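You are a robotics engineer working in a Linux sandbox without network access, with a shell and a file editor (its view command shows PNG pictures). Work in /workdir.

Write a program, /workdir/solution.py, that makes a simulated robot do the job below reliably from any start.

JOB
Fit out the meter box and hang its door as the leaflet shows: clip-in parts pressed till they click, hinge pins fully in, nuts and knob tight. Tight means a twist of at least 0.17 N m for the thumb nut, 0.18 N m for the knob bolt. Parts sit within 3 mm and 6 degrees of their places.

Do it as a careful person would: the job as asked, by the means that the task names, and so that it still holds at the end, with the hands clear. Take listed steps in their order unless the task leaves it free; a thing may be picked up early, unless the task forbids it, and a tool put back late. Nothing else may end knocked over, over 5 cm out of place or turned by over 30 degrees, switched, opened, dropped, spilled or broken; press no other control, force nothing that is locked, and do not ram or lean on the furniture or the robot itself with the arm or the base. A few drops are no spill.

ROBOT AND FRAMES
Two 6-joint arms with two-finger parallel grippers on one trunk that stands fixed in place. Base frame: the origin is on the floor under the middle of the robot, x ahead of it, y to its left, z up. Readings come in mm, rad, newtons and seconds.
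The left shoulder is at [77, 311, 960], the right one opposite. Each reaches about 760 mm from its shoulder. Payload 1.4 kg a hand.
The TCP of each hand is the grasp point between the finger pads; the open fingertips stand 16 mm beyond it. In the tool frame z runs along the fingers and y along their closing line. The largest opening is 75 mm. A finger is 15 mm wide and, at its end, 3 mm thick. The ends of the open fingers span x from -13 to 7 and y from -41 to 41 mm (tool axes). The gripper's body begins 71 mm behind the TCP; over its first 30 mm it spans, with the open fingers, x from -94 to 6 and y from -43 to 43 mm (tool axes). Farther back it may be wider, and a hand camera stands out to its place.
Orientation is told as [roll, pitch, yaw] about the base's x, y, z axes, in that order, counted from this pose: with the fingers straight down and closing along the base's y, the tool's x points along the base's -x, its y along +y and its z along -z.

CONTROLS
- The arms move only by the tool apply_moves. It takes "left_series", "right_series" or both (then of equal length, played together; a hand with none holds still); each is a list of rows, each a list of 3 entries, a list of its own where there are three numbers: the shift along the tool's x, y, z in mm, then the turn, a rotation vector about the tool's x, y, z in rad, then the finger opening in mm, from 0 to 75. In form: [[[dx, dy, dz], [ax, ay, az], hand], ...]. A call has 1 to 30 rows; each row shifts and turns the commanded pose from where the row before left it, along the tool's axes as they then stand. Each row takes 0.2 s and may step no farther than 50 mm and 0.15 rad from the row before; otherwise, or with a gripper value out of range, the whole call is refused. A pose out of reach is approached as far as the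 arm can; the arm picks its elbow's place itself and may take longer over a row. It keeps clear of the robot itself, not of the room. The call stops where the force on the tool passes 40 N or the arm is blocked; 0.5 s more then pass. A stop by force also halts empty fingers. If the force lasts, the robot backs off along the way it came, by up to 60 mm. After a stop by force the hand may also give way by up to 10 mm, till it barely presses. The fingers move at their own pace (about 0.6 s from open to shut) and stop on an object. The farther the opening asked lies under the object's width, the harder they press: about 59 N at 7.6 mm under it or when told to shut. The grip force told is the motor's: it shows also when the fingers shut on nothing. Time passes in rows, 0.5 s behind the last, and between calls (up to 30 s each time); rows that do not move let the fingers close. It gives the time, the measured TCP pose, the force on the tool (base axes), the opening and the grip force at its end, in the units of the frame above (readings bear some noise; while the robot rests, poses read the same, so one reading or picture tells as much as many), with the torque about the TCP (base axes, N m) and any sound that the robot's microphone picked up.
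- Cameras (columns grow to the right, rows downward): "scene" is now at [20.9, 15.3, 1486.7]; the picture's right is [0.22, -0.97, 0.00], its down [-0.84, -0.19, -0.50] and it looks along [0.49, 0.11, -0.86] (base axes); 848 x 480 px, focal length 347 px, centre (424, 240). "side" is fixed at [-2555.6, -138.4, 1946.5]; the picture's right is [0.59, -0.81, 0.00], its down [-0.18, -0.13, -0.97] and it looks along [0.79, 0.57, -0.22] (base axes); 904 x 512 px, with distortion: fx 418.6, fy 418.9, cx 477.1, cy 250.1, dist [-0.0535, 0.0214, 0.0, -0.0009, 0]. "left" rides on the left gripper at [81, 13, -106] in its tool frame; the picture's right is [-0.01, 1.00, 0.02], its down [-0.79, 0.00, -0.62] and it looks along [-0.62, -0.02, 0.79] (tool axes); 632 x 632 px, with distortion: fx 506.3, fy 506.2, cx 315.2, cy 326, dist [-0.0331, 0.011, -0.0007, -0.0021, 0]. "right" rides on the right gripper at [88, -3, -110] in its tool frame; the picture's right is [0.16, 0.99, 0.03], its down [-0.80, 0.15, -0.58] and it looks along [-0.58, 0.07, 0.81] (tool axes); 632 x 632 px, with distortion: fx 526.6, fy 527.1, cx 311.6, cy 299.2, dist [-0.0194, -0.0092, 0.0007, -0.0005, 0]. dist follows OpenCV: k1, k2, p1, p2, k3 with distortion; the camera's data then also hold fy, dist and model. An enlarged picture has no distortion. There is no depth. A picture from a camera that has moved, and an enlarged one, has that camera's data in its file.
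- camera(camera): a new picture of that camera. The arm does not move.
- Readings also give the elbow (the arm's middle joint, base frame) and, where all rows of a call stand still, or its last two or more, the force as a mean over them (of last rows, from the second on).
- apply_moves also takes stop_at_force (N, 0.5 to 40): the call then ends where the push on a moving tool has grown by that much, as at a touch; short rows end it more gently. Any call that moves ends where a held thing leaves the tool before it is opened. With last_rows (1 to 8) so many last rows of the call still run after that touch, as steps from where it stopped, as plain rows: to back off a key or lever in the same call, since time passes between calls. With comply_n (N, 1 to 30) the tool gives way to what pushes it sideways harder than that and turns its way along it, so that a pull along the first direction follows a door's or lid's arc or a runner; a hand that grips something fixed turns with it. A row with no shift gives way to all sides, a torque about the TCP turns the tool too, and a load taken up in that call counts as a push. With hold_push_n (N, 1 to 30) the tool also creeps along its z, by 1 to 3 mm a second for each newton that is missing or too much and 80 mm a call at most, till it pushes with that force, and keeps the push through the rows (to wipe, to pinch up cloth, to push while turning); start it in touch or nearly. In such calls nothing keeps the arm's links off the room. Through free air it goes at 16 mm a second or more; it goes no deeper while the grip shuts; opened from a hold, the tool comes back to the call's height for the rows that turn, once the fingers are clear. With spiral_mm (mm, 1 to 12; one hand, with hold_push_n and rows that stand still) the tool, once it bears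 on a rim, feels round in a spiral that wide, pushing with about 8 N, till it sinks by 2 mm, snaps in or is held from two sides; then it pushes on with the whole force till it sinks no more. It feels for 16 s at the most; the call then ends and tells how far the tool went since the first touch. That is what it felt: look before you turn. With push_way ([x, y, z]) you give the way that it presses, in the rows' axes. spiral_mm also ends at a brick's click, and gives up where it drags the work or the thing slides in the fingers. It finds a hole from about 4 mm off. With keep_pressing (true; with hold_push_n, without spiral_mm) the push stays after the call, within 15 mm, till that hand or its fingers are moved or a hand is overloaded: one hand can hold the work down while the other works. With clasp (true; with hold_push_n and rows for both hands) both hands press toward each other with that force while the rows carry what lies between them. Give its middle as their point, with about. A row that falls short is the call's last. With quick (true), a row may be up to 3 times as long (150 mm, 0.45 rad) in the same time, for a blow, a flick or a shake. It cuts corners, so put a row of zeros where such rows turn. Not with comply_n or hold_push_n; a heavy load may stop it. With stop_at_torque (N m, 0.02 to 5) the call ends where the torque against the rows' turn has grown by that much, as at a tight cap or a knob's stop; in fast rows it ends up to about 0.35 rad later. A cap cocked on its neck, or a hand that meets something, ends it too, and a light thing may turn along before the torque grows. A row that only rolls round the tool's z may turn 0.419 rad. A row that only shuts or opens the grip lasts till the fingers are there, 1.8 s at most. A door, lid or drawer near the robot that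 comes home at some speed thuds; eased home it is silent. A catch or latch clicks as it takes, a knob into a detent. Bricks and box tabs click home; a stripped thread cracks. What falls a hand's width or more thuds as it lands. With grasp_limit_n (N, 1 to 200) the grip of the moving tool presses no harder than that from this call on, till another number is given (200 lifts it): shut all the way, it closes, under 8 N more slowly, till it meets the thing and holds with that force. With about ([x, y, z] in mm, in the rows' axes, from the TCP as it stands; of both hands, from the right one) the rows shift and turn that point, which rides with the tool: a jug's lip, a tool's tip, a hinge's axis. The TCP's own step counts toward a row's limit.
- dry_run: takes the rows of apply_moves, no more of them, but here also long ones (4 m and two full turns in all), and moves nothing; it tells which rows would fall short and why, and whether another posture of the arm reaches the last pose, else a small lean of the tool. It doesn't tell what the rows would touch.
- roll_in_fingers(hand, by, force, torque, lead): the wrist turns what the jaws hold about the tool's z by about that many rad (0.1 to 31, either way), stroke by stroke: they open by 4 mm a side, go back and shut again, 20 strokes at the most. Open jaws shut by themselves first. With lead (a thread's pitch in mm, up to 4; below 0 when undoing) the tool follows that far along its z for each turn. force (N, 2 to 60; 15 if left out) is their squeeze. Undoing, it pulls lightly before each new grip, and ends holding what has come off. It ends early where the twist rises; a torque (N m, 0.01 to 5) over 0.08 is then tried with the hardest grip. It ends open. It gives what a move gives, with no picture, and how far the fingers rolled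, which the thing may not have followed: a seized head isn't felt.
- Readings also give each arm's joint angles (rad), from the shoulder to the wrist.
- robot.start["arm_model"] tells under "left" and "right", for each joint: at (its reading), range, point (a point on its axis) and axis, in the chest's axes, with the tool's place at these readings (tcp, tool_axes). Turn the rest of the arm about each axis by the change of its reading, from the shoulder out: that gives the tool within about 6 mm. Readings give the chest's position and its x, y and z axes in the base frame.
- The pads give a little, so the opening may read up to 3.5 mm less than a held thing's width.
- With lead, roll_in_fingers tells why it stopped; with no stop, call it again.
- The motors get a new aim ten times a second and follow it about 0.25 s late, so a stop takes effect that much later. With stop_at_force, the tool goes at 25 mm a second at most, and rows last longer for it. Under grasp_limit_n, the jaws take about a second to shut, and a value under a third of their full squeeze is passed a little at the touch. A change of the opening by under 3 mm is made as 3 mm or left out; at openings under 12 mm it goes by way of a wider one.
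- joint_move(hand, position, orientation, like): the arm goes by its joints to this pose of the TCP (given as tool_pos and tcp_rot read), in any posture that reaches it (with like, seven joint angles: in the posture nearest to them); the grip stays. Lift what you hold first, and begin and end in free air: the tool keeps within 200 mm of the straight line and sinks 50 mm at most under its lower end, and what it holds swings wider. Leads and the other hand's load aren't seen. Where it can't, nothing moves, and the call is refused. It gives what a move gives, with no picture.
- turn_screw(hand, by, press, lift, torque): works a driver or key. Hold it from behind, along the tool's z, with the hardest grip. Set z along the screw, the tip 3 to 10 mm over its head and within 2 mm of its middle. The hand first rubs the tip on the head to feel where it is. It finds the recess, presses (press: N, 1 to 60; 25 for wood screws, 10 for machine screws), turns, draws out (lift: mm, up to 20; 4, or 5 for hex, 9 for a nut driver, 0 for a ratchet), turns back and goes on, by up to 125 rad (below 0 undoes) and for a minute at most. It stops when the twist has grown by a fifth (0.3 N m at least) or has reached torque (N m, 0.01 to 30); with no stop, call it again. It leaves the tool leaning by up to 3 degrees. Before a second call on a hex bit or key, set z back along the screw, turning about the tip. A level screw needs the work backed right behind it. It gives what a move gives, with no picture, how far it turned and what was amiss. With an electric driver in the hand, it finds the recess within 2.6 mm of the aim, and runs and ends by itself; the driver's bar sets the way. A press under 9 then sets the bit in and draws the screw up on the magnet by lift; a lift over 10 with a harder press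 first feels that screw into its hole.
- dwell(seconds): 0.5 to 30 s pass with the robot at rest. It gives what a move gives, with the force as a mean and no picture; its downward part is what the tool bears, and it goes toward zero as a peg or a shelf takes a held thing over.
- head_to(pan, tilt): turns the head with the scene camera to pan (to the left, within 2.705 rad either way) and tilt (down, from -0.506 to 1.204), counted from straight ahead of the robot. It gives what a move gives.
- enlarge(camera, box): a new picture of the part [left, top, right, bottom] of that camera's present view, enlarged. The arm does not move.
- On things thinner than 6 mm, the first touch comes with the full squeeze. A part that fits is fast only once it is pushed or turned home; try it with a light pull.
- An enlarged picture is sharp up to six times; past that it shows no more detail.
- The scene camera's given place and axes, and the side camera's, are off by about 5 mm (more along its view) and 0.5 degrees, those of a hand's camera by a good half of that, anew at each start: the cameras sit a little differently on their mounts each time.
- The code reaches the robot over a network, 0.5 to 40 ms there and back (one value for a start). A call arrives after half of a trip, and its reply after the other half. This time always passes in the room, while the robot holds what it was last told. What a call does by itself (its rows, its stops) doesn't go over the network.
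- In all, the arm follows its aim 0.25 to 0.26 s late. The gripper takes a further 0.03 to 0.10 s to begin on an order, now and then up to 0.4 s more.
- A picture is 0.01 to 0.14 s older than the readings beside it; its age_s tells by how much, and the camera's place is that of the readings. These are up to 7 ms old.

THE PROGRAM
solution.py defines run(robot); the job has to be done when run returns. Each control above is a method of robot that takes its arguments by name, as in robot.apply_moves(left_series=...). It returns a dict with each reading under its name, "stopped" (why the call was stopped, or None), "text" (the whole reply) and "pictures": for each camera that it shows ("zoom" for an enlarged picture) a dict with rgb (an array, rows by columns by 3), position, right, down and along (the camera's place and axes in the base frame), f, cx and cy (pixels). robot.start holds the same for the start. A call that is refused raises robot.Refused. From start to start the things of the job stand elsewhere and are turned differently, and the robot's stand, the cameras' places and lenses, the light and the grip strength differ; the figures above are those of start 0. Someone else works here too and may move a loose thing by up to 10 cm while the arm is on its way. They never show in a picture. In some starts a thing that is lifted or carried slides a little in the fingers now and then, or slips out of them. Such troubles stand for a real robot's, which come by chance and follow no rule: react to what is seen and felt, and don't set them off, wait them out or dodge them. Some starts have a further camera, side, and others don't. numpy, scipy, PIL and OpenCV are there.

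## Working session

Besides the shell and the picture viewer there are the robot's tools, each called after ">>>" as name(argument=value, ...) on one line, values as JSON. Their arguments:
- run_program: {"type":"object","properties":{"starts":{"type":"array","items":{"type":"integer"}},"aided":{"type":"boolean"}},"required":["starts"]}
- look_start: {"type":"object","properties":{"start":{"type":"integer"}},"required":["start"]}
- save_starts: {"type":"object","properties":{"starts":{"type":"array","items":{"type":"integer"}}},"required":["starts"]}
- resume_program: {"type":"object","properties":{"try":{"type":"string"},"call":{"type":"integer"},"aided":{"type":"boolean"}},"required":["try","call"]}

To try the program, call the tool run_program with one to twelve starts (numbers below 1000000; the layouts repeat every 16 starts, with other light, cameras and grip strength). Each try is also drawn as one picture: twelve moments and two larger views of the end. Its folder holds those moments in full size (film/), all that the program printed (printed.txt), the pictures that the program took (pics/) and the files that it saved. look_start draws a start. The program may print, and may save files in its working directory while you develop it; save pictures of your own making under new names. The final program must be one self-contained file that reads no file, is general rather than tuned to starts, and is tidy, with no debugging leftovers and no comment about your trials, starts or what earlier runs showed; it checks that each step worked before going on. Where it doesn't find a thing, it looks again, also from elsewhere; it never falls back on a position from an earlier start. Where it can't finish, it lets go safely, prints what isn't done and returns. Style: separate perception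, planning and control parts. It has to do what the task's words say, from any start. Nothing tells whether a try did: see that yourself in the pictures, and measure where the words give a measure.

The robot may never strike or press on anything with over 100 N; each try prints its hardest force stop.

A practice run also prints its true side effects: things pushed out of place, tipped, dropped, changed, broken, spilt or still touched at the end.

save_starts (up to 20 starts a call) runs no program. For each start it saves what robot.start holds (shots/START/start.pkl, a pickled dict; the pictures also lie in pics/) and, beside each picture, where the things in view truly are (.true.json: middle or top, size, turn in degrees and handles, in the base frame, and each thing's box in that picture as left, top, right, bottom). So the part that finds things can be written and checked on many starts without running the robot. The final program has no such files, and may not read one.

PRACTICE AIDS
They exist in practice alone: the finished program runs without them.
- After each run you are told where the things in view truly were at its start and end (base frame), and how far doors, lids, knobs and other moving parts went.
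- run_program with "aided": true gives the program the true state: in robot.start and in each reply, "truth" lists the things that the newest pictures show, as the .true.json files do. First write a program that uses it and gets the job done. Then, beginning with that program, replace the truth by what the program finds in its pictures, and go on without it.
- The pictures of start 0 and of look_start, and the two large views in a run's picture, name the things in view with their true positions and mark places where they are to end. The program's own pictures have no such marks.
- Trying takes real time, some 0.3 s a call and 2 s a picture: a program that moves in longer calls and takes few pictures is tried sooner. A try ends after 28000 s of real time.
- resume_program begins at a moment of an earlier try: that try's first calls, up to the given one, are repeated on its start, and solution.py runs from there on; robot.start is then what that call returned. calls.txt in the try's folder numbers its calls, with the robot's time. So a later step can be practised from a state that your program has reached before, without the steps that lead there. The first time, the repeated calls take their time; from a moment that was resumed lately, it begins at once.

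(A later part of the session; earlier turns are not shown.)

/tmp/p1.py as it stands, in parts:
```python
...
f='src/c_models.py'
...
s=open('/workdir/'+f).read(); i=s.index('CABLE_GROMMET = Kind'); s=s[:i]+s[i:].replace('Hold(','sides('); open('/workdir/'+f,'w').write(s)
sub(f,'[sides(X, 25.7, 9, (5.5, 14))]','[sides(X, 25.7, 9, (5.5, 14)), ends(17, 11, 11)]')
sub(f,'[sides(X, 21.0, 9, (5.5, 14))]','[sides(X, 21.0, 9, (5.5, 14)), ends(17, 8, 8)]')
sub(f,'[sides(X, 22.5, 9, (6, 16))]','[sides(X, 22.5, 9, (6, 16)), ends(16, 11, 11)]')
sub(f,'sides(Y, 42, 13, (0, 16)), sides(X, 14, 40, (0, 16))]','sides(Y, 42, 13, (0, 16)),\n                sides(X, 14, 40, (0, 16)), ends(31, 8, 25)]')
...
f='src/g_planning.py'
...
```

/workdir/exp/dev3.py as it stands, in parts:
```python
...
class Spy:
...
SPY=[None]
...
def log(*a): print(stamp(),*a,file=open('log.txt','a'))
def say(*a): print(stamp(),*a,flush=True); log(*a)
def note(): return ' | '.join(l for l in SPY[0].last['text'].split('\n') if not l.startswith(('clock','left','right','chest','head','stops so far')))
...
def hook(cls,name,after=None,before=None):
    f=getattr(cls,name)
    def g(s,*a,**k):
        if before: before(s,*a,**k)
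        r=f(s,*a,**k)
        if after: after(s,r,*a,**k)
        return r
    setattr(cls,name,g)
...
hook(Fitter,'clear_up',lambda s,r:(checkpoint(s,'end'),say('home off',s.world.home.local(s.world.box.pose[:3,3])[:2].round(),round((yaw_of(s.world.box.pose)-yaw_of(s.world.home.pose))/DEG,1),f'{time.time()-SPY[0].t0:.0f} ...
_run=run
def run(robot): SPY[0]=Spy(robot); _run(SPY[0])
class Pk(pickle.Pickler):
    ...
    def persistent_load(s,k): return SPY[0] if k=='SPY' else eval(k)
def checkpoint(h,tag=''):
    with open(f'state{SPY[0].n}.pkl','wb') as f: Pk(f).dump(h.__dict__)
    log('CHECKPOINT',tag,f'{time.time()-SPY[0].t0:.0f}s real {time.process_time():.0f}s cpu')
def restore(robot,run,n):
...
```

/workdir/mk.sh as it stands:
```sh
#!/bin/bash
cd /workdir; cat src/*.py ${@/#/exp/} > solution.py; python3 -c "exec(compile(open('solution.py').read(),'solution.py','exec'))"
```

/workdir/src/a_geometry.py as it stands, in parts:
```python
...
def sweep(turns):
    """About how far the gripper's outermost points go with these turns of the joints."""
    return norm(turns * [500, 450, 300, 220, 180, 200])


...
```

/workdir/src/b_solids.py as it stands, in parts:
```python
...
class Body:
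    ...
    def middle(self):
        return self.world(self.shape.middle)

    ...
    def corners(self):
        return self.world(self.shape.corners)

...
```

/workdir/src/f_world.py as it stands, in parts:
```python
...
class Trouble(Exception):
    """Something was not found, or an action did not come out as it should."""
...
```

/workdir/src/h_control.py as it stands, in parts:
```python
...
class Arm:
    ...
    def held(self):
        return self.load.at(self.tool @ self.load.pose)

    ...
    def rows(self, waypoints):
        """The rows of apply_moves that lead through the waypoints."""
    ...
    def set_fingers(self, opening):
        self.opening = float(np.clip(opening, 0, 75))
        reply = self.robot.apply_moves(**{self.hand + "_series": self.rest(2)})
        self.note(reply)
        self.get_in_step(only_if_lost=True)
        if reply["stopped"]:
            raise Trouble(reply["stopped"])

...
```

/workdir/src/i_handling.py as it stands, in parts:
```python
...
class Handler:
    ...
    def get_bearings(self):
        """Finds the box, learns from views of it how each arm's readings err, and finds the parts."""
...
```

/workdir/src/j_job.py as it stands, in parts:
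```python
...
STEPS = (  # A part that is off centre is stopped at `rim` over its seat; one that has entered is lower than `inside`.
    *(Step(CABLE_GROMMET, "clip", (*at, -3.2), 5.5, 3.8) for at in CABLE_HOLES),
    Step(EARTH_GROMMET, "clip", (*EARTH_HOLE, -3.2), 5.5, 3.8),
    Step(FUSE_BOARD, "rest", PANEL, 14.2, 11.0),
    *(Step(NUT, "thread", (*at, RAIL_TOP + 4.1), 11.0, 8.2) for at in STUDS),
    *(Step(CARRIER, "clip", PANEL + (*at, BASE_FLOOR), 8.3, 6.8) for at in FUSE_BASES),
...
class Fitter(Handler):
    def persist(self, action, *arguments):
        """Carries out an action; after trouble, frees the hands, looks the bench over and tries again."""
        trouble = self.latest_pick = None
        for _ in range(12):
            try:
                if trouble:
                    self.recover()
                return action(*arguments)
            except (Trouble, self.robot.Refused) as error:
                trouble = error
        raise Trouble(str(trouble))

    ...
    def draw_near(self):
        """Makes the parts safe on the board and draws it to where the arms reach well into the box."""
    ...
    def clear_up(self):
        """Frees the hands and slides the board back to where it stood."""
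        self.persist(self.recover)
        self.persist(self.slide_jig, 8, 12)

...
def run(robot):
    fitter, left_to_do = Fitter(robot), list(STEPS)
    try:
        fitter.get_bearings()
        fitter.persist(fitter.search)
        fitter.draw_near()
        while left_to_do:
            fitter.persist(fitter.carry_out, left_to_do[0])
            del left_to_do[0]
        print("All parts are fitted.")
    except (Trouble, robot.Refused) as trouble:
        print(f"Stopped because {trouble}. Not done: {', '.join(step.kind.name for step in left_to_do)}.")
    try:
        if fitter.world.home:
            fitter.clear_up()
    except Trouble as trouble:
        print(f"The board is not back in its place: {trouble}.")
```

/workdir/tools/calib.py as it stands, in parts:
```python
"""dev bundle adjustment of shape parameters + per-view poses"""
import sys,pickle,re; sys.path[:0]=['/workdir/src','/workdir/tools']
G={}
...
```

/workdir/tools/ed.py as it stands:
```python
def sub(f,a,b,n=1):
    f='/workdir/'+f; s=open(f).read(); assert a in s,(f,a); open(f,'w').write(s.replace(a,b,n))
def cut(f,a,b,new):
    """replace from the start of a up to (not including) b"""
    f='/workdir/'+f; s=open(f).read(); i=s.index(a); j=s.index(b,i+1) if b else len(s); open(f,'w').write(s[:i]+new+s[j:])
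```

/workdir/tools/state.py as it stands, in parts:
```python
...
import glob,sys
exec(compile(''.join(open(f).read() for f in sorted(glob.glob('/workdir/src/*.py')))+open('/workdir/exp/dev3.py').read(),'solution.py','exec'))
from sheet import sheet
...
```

```bash
cd /workdir && grep -l "left the tool" runs/*/printed.txt runs/*/log.txt 2>/dev/null; grep -h -B4 -A1 "TROUBLE.*left the tool" runs/03[6-9]*/log.txt runs/04*/log.txt 2>/dev/null | cut -c1-220 | head -40;  grep -h -B2 "left the tool" runs/036*/printed.txt runs/03[2-5]*/printed.txt | cut -c1-200 | head -30; grep -c "slipped in\|sits badly" runs/04*/log.txt
```

```text
runs/022_start0/printed.txt
runs/032_start2/printed.txt
runs/036_start2/printed.txt
runs/039_start19/printed.txt
runs/042_start19/printed.txt
runs/032_start2/log.txt
runs/036_start2/log.txt
runs/039_start19/log.txt
runs/042_start19/log.txt
[126 255s]    home [-1.3 -0.5 -1.5]
[129 258s]    load 0.61 n84 [ 0.  -0.1  0. ] [-0.1  0.2 -0. ] w 20.2
[129 258s] pick thumb nut left 21.6 reads 20.2 lean 22 grip 53.9 tip [0.3 0.1 4.8] plan [ 1.5 -0.   6.9]
[130 259s] NOTE stopped in row 7 (left hand): the held thing left the tool; the commanded pose is now the measured one
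[130 259s] TROUBLE stopped in row 7 (left hand): the held thing left the tool; the commanded pose is now the measured o
[130 259s] draw_near:2269 persist:2244 secure:2284 put_on_board:2172 put:2089 hover:2064 travel:2019 fly:1939 drive:1951 play:1965 
--
[153 283s]    home [-1.2  0.8 -0.3]
[156 285s]    load 0.58 n106 [-0.3 -0.3 -0. ] [-0.7  0.2  0.2] w 20.8
[156 285s] pick thumb nut left 21.6 reads 20.8 lean 29 grip 54.3 tip [ 0.6 -0.7 10.8] plan [ 0.   0.  10.6]
[157 292s] NOTE stopped in row 27 (left hand): the held thing left the tool; the commanded pose is now the measured one
[157 292s] TROUBLE stopped in row 27 (left hand): the held thing left the tool; the commanded pose is now the measured 
[157 292s] draw_near:2269 persist:2244 secure:2284 put_on_board:2172 bring:2155 put:2089 hover:2064 travel:2019 fly:1939 drive:1951 play:1965 
--
[265 414s]    part earth grommet 0.78 n130 [0.2 0.6 0.9] [ 0.3 -0.2 -0.1]
[268 417s]    load 0.63 n95 [ 0.1  0.4 -0.3] [ 0.5 -0.2 -0. ] w 17.9
[268 417s] pick earth grommet left 19.7 reads 17.9 lean 0 grip 56.0 tip [0.8 1.4 7.5] plan [0.  0.  9.2]
[269 423s] NOTE stopped in row 30 (left hand): the held thing left the tool; the commanded pose is now the measured one
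[269 423s] TROUBLE stopped in row 30 (left hand): the held thing left the tool; the commanded pose is now the measured 
[269 423s] one persist:2340 carry_out:2380 fit:2402 clip_in:2445 offers:2424 hover:2132 travel:2075 fly:1998 drive:2010 play:2024 
--
[807 1265s]    home [-1.6 -0.3 -0. ]
[808 1265s]    sight 0.71 n54 [-0.   0.2 -0. ] [ 0.2  0.1 -0. ]
[808 1265s]    part thumb nut 0.72 n102 [ 0.2  0.5 -0.7] [-0.6 -0.1 -0.1]
[810 1268s] NOTE stopped in row 5 (left hand): the held thing left the tool; the commanded pose is now the measured one
[810 1268s] TROUBLE stopped in row 5 (left hand): the held thing left the tool; the commanded pose is now the measured o
[810 1268s] ne fit:2400 fetch:2392 bring:2233 pick:2112 glide:1979 follow:1976 drive:2010 play:2024 
--
[1323 2135s]    part case door 0.71 n264 [-0.1  0.7  0.2] [-0.  -0.2 -0. ]
[1326 2138s]    load 0.66 n296 [-0.5 -0.5 -0.4] [ 0.  -0.2 -0.2] w 11.1
[1326 2138s] pick case door left 9.4 reads 11.1 lean 15 grip 56.3 tip [  2.4 -11.8  23.4] plan [  2.6 -11.3  25.3]
[1327 2144s] NOTE stopped in row 22 (left hand): the held thing left the tool; the commanded pose is now the measured one
[1327 2144s] TROUBLE stopped in row 22 (left hand): the held thing left the tool; the commanded pose is now the measured 
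[1327 2144s] one persist:2340 carry_out:2380 fit:2402 bed_down:2469 offers:2424 hover:2132 travel:2075 fly:1998 drive:2010 play:2024 
--
[1145 1933s]    home [ 0.5  0.7 -0.7]
[1146 1933s]    sight 0.62 n89 [ 0.1 -0.   0.3] [-0.1  0.   0. ]
[1146 1933s]    part electric meter 0.62 n500 [ 0.2  0.2 -0.1] [ 0.1 -0.1  0.1]
[1148 1937s] NOTE stopped in row 6 (left hand): the held thing left the tool; the commanded pose is now the measured one
[1148 1937s] TROUBLE stopped in row 6 (left hand): the held thing left the tool; the commanded pose is now the measured o
[130 259s] TROUBLE stopped in row 7 (left hand): the held thing left the tool; the commanded pose is now the measured o
[157 292s] TROUBLE stopped in row 27 (left hand): the held thing left the tool; the commanded pose is now the measured 
--
[129 260s] TROUBLE the cable grommet is no longer where it was
[259 496s] TROUBLE the fingers shut to 0.0 mm on the 50.1 mm of the fuse board
[342 617s] TROUBLE the move was stopped: stopped in row 5 (right hand): the held thing left the tool; the commanded pose is now t
runs/040_start17/log.txt:0
runs/040_start23/log.txt:0
runs/041_start23/log.txt:0
runs/042_start19/log.txt:0
runs/042_start20/log.txt:0
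runs/042_start22/log.txt:0
runs/042_start23/log.txt:1
runs/043_start20/log.txt:0
runs/044_start21/log.txt:0
runs/044_start24/log.txt:0
runs/044_start25/log.txt:0
runs/044_start26/log.txt:0
runs/045_start25/log.txt:0
runs/045_start27/log.txt:0
runs/045_start28/log.txt:0
runs/045_start29/log.txt:0
```

```bash
cd /workdir/tools && export OMP_NUM_THREADS=1 && cat > /tmp/e.py <<'E'
import sys; sys.path.insert(0,'/workdir/tools')
from ed import *
sub('src/j_job.py','''            except (Trouble, self.robot.Refused) as error:''','''            except Exception as error:''')
sub('src/j_job.py','''    except (Trouble, robot.Refused) as trouble:''','''    except Exception as trouble:''')
sub('exp/dev3.py','''_run=run
''','''def _loud(f):
    def g(*a):
        try: return f(*a)
        except Trouble: raise
        except Exception as e: say('CRASH',repr(e)[:100]); log(traceback.format_exc()); raise
    return g
_persist=Fitter.persist
Fitter.persist=lambda s,f,*a:_persist(s,_loud(f),*a)
Fitter.recover=_loud(Fitter.recover); Fitter.get_bearings=_loud(Fitter.get_bearings)
hook(Fitter,'recover',None,lambda s:checkpoint(s,'',True))
_run=run
''')
sub('exp/dev3.py','''def checkpoint(h,tag=''):''','''def checkpoint(h,tag='',quiet=False):''')
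sub('exp/dev3.py','''    log('CHECKPOINT',''','''    log('SAVED' if quiet else 'CHECKPOINT',''')
E
python3 /tmp/e.py; cat > ../exp/chaos.py <<'E'


CH=dict(rng=None,left=1,p=0.4)
_drive=drive
def _fly(s,corners):
    if CH['rng'] is None: CH['rng']=np.random.default_rng(int(abs(s.robot.start['left_tool_pos'][0])*10))
    global drive
    if s.part and CH['left'] and CH['rng'].random()<CH['p'] and sweep(corners[-1]-corners[0])>60:
        def cut_drive(paths):
            path=paths[s]; rows=s.rows(path[:CH['rng'].integers(3,len(path)+1)])
            for r in rows[-2:]: r[2]=min(s.width+12,75)
            for k in range(0,len(rows),30): s.note(s.robot.apply_moves(**{s.hand+'_series':rows[k:k+30]}))
            s.set_fingers(0); CH['left']-=1
            raise Trouble(f'DROP {s.part.kind.name} from {s.held.middle.round()}')
        drive=cut_drive
    try: _Fly(s,corners)
    finally: drive=_drive
_Fly=Arm.fly; Arm.fly=_fly
Fitter.tighten=lambda *a:None
def run(robot):
    SPY[0]=Spy(robot); f=Fitter(SPY[0]); f.get_bearings(); f.persist(f.search); f.draw_near()
    for st in STEPS:
        CH['left']=1
        try: f.persist(f.carry_out,st)
        except Trouble:
            say('FAILED',st.kind.name)
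            with contextlib.suppress(Trouble): f.persist(f.recover)
    f.clear_up()
E
cd /workdir; ./mk.sh dev3.py chaos.py; cd tools; (python3 d_plan.py 0 1 2 3 4 5 6 7 > /tmp/p1 &  python3 d_plan.py 8 9 10 11 12 13 14 15 > /tmp/p2; wait); cat /tmp/p1 /tmp/p2 | grep -o "^ *[0-9]* x.\{10\}\| bo:[^ ]* nu\| do:[^ ]*\|[^ ]*X[^ ]*" | tr '\n' ' ' | sed 's/ nu//g'
```

```text
 0 x 470 y  73  bo:R30>30  do:L7>8  1 x 471 y -67  bo:R23>22  do:L30>30  2 x 470 y 100  bo:R15>15L15>15  do:L0>0  3 x 502 y 134  bo:R15>15L0>0  do:L22>23  4 x 485 y -26  bo:R23>22  do:L30>30  5 x 471 y  99  bo:R22>22L15>15  do:L8>8  6 x 508 y  47  bo:R22>22L30>30  do:L22>23  7 x 470 y  -5  bo:R23>22  do:L23>23  8 x 470 y 130  bo:R0>0L0>0  do:L15>15  9 x 470 y 140  bo:R30>30L8>8  do:L0>0 10 x 514 y  70  bo:R0>0L22>22  do:L22>23 11 x 471 y 158  bo:R38>38L8>8  do:L0>0 12 x 470 y 172  bo:R30>30L0>0  do:L0>0 13 x 492 y 150  bo:R23>23L0>0  do:L8>8 14 x 514 y -25  bo:R22>23  do:L30>30 15 x 470 y  70  bo:R30>30  do:L8>8 
```

```bash
cd /workdir && mkdir -p bak/39 && cp src/*.py bak/39/
```

```text
(no output)
```

>>> run_program(starts=[27,30,31,32], aided=true)

```text
start 27: the program ran to its end; ended at 2315 s after 2136 calls; force stops 0; side effects: none; picture: runs/046_start27/film.png
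truly, at the start (base frame, mm): fuse board middle [682.0, -81.0, 769.0], turned 86.0 degrees; case door middle [576.0, 460.0, 780.0], turned 99.0 degrees; hinge pin middle [382.0, 512.0, 781.0], turned 99.0 degrees; hinge pin middle [427.0, 518.0, 781.0], turned 99.0 degrees; cable grommet middle [353.0, 386.0, 758.0], turned -83.0 degrees; cable grommet middle [384.0, 70.0, 754.0], turned -168.0 degrees; earth grommet middle [416.0, 191.0, 768.0], turned -127.0 degrees; thumb nut middle [425.0, 258.0, 768.0], turned -95.0 degrees; thumb nut middle [401.0, -32.0, 754.0], turned -51.0 degrees; fuse carrier middle [579.0, -291.0, 753.0], turned -166.0 degrees; fuse carrier middle [479.0, -76.0, 775.0], turned -7.0 degrees; fuse carrier middle [431.0, -127.0, 767.0], turned 118.0 degrees; neutral link middle [453.0, -201.0, 769.0], turned -95.0 degrees; main switch middle [570.0, -221.0, 769.0], turned -150.0 degrees; electric meter middle [552.0, -38.0, 776.0], turned 5.0 degrees; terminal cover middle [555.0, -139.0, 768.0], turned 139.0 degrees
truly, at the end (base frame, mm): case door middle [580.0, 199.0, 837.0], turned -82.0 degrees; hinge pin middle [695.0, 99.0, 830.0], turned -169.0 degrees; hinge pin middle [663.0, 327.0, 830.0], turned -173.0 degrees; fuse carrier middle [508.0, 36.0, 775.0], turned -71.0 degrees; electric meter middle [598.0, 230.0, 799.0], turned -82.0 degrees; sight window middle [614.0, 231.0, 833.0], turned -82.0 degrees; knob bolt middle [496.0, 188.0, 839.0], turned -149.0 degrees
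was
[591 721s] TROUBLE the cable grommet is no longer where it was
[615 742s] TROUBLE the cable grommet is no longer where it was
[615 742s] TROUBLE the cable grommet is no longer where it was
[615 742s] FAILED cable grommet
[649 781s] TROUBLE DROP earth grommet from [305. 181. 841.]
[785 956s] TROUBLE the fuse board does not enter its seat
[876 1055s] TROUBLE DROP thumb nut from [445. 244. 827.]
[960 1167s] TROUBLE DROP fuse carrier from [376.  -2. 874.]
[1057 1311s] TROUBLE DROP fuse carrier from [477.  22. 874.]
[1077 1319s] TROUBLE no grasp takes the fuse carrier to its place
[1095 1319s] TROUBLE no grasp takes the fuse carrier to its place
[1113 1319s] TROUBLE no grasp takes the fuse carrier to its place
[1131 1319s] TROUBLE no grasp takes the fuse carrier to its place
[1149 1319s] TROUBLE no grasp takes the fuse carrier to its place
[1167 1319s] TROUBLE no grasp takes the fuse carrier to its place
[1185 1319s] TROUBLE no grasp takes the fuse carrier to its place
[1203 1319s] TROUBLE no grasp takes the fuse carrier to its place
[1221 1319s] TROUBLE no grasp takes the fuse carrier to its place
[1239 1319s] TROUBLE no grasp takes the fuse carrier to its place
[1257 1319s] TROUBLE no grasp takes the fuse carrier to its place
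[1257 1319s] TROUBLE no grasp takes the fuse carrier to its place
[1257 1319s] FAILED fuse carrier
[1340 1481s] TROUBLE DROP main switch from [ 453. -235.  797.]
[1529 1706s] TROUBLE the main switch does not enter its seat
[1646 1891s] TROUBLE DROP terminal cover from [467. 191. 823.]
[1667 1898s] TROUBLE no grasp takes the terminal cover to its place
[1685 1898s] TROUBLE no grasp takes the terminal cover to its place
[1703 1898s] TROUBLE no grasp takes the terminal cover to its place
[1721 1898s] TROUBLE no grasp takes the terminal cover to its place
[1739 1898s] TROUBLE no grasp takes the terminal cover to its place
[1757 1898s] TROUBLE no grasp takes the terminal cover to its place
[1775 1898s] TROUBLE no grasp takes the terminal cover to its place
[1793 1898s] TROUBLE no grasp takes the terminal cover to its place
[1811 1898s] TROUBLE no grasp takes the terminal cover to its place
[1829 1898s] TROUBLE no grasp takes the terminal cover to its place
[1847 1898s] TROUBLE no grasp takes the terminal cover to its place
[1847 1898s] TROUBLE no grasp takes the terminal cover to its place
[1847 1898s] FAILED terminal cover
[1973 2112s] TROUBLE the hinge pin stands out of its seat
[2136 2315s] home off [-29.  -3.] 1.3 3577s real 415s cpu

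start 30: the program ran to its end; ended at 9656 s after 4550 calls; force stops 2, the hardest at 40 N; side effects: meter nut1 on the floor; picture: runs/046_start30/film.png
truly, at the start (base frame, mm): fuse board middle [707.0, -405.0, 758.0], turned -85.0 degrees; case door middle [703.0, 290.0, 769.0], turned -93.0 degrees; hinge pin middle [518.0, 354.0, 770.0], turned 85.0 degrees; hinge pin middle [565.0, 352.0, 770.0], turned 85.0 degrees; cable grommet middle [511.0, 132.0, 757.0], turned -96.0 degrees; cable grommet middle [520.0, -40.0, 757.0], turned -132.0 degrees; earth grommet middle [467.0, 150.0, 742.0], turned -42.0 degrees; thumb nut middle [452.0, -164.0, 742.0], turned 164.0 degrees; thumb nut middle [452.0, -73.0, 742.0], turned -145.0 degrees; fuse carrier middle [603.0, -453.0, 755.0], turned 21.0 degrees; fuse carrier middle [496.0, -394.0, 755.0], turned -70.0 degrees; fuse carrier middle [509.0, -309.0, 755.0], turned 9.0 degrees; neutral link middle [463.0, -301.0, 758.0], turned 103.0 degrees; main switch middle [574.0, -422.0, 757.0], turned 93.0 degrees; electric meter middle [572.0, -208.0, 765.0], turned 82.0 degrees; terminal cover middle [603.0, -330.0, 756.0], turned 117.0 degrees
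truly, at the end (base frame, mm): case door middle [665.0, -25.0, 829.0], turned -93.0 degrees; hinge pin middle [777.0, 89.0, 822.0], turned 174.0 degrees; hinge pin middle [783.0, 93.0, 754.0], turned -3.0 degrees; electric meter middle [689.0, 3.0, 789.0], turned -94.0 degrees; sight window middle [707.0, 1.0, 825.0], turned -93.0 degrees; knob bolt middle [577.0, -20.0, 831.0], turned -160.0 degrees
ight hand): the held thing left the tool; the commanded pose is now the measured 
[2353 4788s] TROUBLE left hand out of reach, approached as far as the arm can: row 3 (row 3: the arm would meet the other
[2518 5056s] TROUBLE the hinge pin is not seen in its seat
[2619 5260s] TROUBLE a pose is out of reach
[2705 5438s] TROUBLE the hinge pin is no longer where it was
[2882 5840s] TROUBLE no hinge pin is to be seen
[3011 6165s] TROUBLE no hinge pin is to be seen
[3140 6491s] TROUBLE no hinge pin is to be seen
[3195 6605s] TROUBLE left hand out of reach, approached as far as the arm can: row 8 (row 8: the arm would meet the other
[3268 6817s] TROUBLE no hinge pin is to be seen
[3396 7148s] TROUBLE no hinge pin is to be seen
[3453 7264s] TROUBLE left hand out of reach, approached as far as the arm can: row 8 (row 8: the arm would meet the other
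[3526 7480s] TROUBLE no hinge pin is to be seen
[3581 7581s] TROUBLE left hand out of reach, approached as far as the arm can: row 8 (row 8: the arm would meet the other
[3612 7654s] TROUBLE the hinge pin is no longer where it was
[3667 7764s] TROUBLE left hand out of reach, approached as far as the arm can: row 9 (row 9: the arm would meet the other
[3740 7975s] TROUBLE no hinge pin is to be seen
[3796 8075s] TROUBLE left hand out of reach, approached as far as the arm can: row 9 (row 9: the arm would meet the other
[3826 8147s] TROUBLE the hinge pin is no longer where it was
[3881 8247s] TROUBLE left hand out of reach, approached as far as the arm can: row 9 (row 9: the arm would meet the other
[3912 8321s] TROUBLE the hinge pin is no longer where it was
[3968 8431s] TROUBLE left hand out of reach, approached as far as the arm can: row 8 (row 8: the arm would meet the other
[3998 8510s] TROUBLE the hinge pin is no longer where it was
[4053 8609s] TROUBLE left hand out of reach, approached as far as the arm can: row 9 (row 9: the arm would meet the other
[4084 8683s] TROUBLE the hinge pin is no longer where it was
[4084 8683s] TROUBLE the hinge pin is no longer where it was
[4084 8683s] FAILED hinge pin
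[4139 8790s] TROUBLE left hand out of reach, approached as far as the arm can: row 8 (row 8: the arm would meet the other
[4346 9251s] TROUBLE stopped in row 8 (right hand): the force on the tool passed its limit at 40 N (the readings are from
[4443 9460s] TROUBLE stopped in row 5 (right hand): the force on the tool passed its limit at 40 N (the readings are from
[4550 9655s] home off [-8. -5.] -0.7 8635s real 1378s cpu

start 31: the program crashed; ended at 2582 s after 2660 calls; force stops 1, the hardest at 40 N; side effects: meter parts board hangs over the edge; picture: runs/046_start31/film.png
truly, at the start (base frame, mm): fuse board middle [704.0, -370.0, 768.0], turned -54.0 degrees; case door middle [648.0, 367.0, 779.0], turned 88.0 degrees; hinge pin middle [448.0, 451.0, 780.0], turned 92.0 degrees; hinge pin middle [496.0, 451.0, 780.0], turned 92.0 degrees; cable grommet middle [460.0, 167.0, 767.0], turned -64.0 degrees; cable grommet middle [425.0, 136.0, 767.0], turned 174.0 degrees; earth grommet middle [435.0, 20.0, 767.0], turned -141.0 degrees; thumb nut middle [472.0, 16.0, 766.0], turned 108.0 degrees; thumb nut middle [396.0, -294.0, 751.0], turned 127.0 degrees; fuse carrier middle [453.0, -33.0, 765.0], turned 34.0 degrees; fuse carrier middle [430.0, -180.0, 765.0], turned -139.0 degrees; fuse carrier middle [488.0, -222.0, 765.0], turned 93.0 degrees; neutral link middle [440.0, -266.0, 768.0], turned 29.0 degrees; main switch middle [524.0, -312.0, 767.0], turned 17.0 degrees; electric meter middle [563.0, -167.0, 775.0], turned -4.0 degrees; terminal cover middle [550.0, -243.0, 766.0], turned -14.0 degrees
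truly, at the end (base frame, mm): fuse board middle [512.0, 73.0, 788.0], turned -89.0 degrees; case door middle [491.0, 71.0, 839.0], turned -89.0 degrees; hinge pin middle [625.0, -51.0, 764.0], turned 15.0 degrees; fuse carrier middle [538.0, 42.0, 803.0], turned -89.0 degrees; fuse carrier middle [539.0, 10.0, 803.0], turned -89.0 degrees; electric meter middle [514.0, 102.0, 799.0], turned -89.0 degrees; sight window middle [518.0, 111.0, 839.0], turned 97.0 degrees; knob bolt middle [337.0, 392.0, 787.0], turned 156.0 degrees
 be
[2372 2466s] TROUBLE the box is not seen where it should be
[2372 2466s] TROUBLE the box is not seen where it should be
[2372 2466s] FAILED sight window
[2384 2466s] TROUBLE the box is not seen where it should be
[2396 2466s] TROUBLE the box is not seen where it should be
[2408 2466s] TROUBLE the box is not seen where it should be
[2420 2466s] TROUBLE the box is not seen where it should be
[2432 2466s] TROUBLE the box is not seen where it should be
[2444 2466s] TROUBLE the box is not seen where it should be
[2456 2466s] TROUBLE the box is not seen where it should be
[2468 2466s] TROUBLE the box is not seen where it should be
[2480 2466s] TROUBLE the box is not seen where it should be
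[2492 2466s] TROUBLE the box is not seen where it should be
[2504 2466s] TROUBLE the box is not seen where it should be
[2516 2466s] TROUBLE the box is not seen where it should be
[2516 2466s] TROUBLE the box is not seen where it should be
[2528 2466s] TROUBLE the box is not seen where it should be
[2540 2466s] TROUBLE the box is not seen where it should be
[2552 2466s] TROUBLE the box is not seen where it should be
[2564 2466s] TROUBLE the box is not seen where it should be
[2576 2466s] TROUBLE the box is not seen where it should be
[2588 2466s] TROUBLE the box is not seen where it should be
[2600 2466s] TROUBLE the box is not seen where it should be
[2612 2466s] TROUBLE the box is not seen where it should be
[2624 2466s] TROUBLE the box is not seen where it should be
[2636 2466s] TROUBLE the box is not seen where it should be
[2648 2466s] TROUBLE the box is not seen where it should be
[2660 2466s] TROUBLE the box is not seen where it should be
[2660 2466s] TROUBLE the box is not seen where it should be
Traceback (most recent call last):
  File "solution.py", line 2823, in run
    f.clear_up()
    ~~~~~~~~~~^^
  File "solution.py", line 2738, in g
    r=f(s,*a,**k)
  File "solution.py", line 2526, in clear_up
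    self.persist(self.recover)
    ~~~~~~~~~~~~^^^^^^^^^^^^^^
  File "solution.py", line 2777, in <lambda>
    Fitter.persist=lambda s,f,*a:_persist(s,_loud(f),*a)
                                 ~~~~~~~~^^^^^^^^^^^^^^^
  File "solution.py", line 2482, in persist
    raise Trouble(str(trouble))
<run_path>.Trouble: the box is not seen where it should be

start 32: the program ran to its end; ended at 7432 s after 3645 calls; force stops 0; side effects: meter nut1 on the floor; picture: runs/046_start32/film.png
truly, at the start (base frame, mm): fuse board middle [674.0, -261.0, 766.0], turned -65.0 degrees; case door middle [596.0, 370.0, 777.0], turned 91.0 degrees; hinge pin middle [406.0, 432.0, 778.0], turned 88.0 degrees; hinge pin middle [451.0, 433.0, 778.0], turned 88.0 degrees; cable grommet middle [404.0, 174.0, 765.0], turned 21.0 degrees; cable grommet middle [435.0, 106.0, 765.0], turned -2.0 degrees; earth grommet middle [362.0, 326.0, 751.0], turned 11.0 degrees; thumb nut middle [435.0, -105.0, 765.0], turned -48.0 degrees; thumb nut middle [365.0, -47.0, 750.0], turned -156.0 degrees; fuse carrier middle [415.0, 53.0, 764.0], turned 134.0 degrees; fuse carrier middle [418.0, -298.0, 764.0], turned 118.0 degrees; fuse carrier middle [450.0, -220.0, 764.0], turned 36.0 degrees; neutral link middle [390.0, -278.0, 766.0], turned 59.0 degrees; main switch middle [485.0, -316.0, 766.0], turned -151.0 degrees; electric meter middle [533.0, -130.0, 773.0], turned 119.0 degrees; terminal cover middle [519.0, -252.0, 765.0], turned -75.0 degrees
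truly, at the end (base frame, mm): case door middle [564.0, 84.0, 834.0], turned -90.0 degrees; hinge pin middle [663.0, 198.0, 827.0], turned 178.0 degrees; hinge pin middle [630.0, 243.0, 762.0], turned 157.0 degrees; electric meter middle [585.0, 110.0, 796.0], turned -90.0 degrees; sight window middle [602.0, 111.0, 830.0], turned -90.0 degrees; knob bolt middle [480.0, 83.0, 835.0], turned -158.0 degrees
[77 163s] TROUBLE DROP thumb nut from [314. -54. 813.]
[477 935s] TROUBLE DROP thumb nut from [401. -67. 861.]
[592 1168s] TROUBLE no thumb nut is to be seen
[683 1351s] TROUBLE no thumb nut is to be seen
[774 1539s] TROUBLE no thumb nut is to be seen
[864 1726s] TROUBLE no thumb nut is to be seen
[957 1917s] TROUBLE no thumb nut is to be seen
[1054 2118s] TROUBLE no thumb nut is to be seen
[1144 2304s] TROUBLE no thumb nut is to be seen
[1235 2492s] TROUBLE no thumb nut is to be seen
[1326 2681s] TROUBLE no thumb nut is to be seen
[1418 2871s] TROUBLE no thumb nut is to be seen
[1512 3064s] TROUBLE no thumb nut is to be seen
[1603 3252s] TROUBLE no thumb nut is to be seen
[1603 3252s] TROUBLE no thumb nut is to be seen
[1603 3252s] FAILED thumb nut
[1751 3545s] TROUBLE DROP fuse carrier from [519. -80. 863.]
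[1911 3854s] TROUBLE stopped in row 5 (right hand): the held thing left the tool; the commanded pose is now the measured 
[2235 4384s] TROUBLE the hinge pin does not enter its seat
[2239 4389s] TROUBLE DROP hinge pin from [518. 246. 812.]
[2381 4650s] TROUBLE the hinge pin is no longer where it was
[2468 4843s] TROUBLE the hinge pin is no longer where it was
[2559 5050s] TROUBLE the hinge pin is no longer where it was
[2651 5256s] TROUBLE the hinge pin is no longer where it was
[2742 5462s] TROUBLE the hinge pin is no longer where it was
[2834 5667s] TROUBLE the hinge pin is no longer where it was
[2924 5871s] TROUBLE the hinge pin is no longer where it was
[3015 6076s] TROUBLE the hinge pin is no longer where it was
[3107 6284s] TROUBLE the hinge pin is no longer where it was
[3198 6488s] TROUBLE the hinge pin is no longer where it was
[3290 6694s] TROUBLE the hinge pin is no longer where it was
[3380 6901s] TROUBLE the hinge pin is no longer where it was
[3380 6901s] TROUBLE the hinge pin is no longer where it was
[3380 6901s] FAILED hinge pin
[3645 7432s] home off [-12.  -8.] -0.3 6576s real 801s cpu
```

```bash
cd /workdir && wc -l src/*.py exp/*.py && ls runs | tail -20
```

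```text
   231 src/a_geometry.py
   265 src/b_solids.py
   236 src/c_models.py
   269 src/d_fitting.py
   218 src/e_recognise.py
   113 src/f_calibration.py
   266 src/f_world.py
   353 src/g_planning.py
   189 src/h_control.py
   303 src/i_handling.py
   256 src/j_job.py
    28 exp/chaos.py
    38 exp/dev.py
    65 exp/dev2.py
    96 exp/dev3.py
    17 exp/e1.py
    15 exp/e10.py
    46 exp/e2.py
    34 exp/e20.py
    36 exp/e21.py
    11 exp/e22.py
    48 exp/e3.py
    59 exp/e4.py
    24 exp/e5.py
    21 exp/e6.py
    18 exp/e7.py
    10 exp/e8.py
    19 exp/e9.py
     9 exp/f1.py
    14 exp/f2.py
    23 exp/g1.py
    17 exp/g2.py
    13 exp/g3.py
  3360 total
040_start17
040_start23
041_start23
042_start19
042_start20
042_start22
042_start23
043_start20
044_start21
044_start24
044_start25
044_start26
045_start25
045_start27
045_start28
045_start29
046_start27
046_start30
046_start31
046_start32
```

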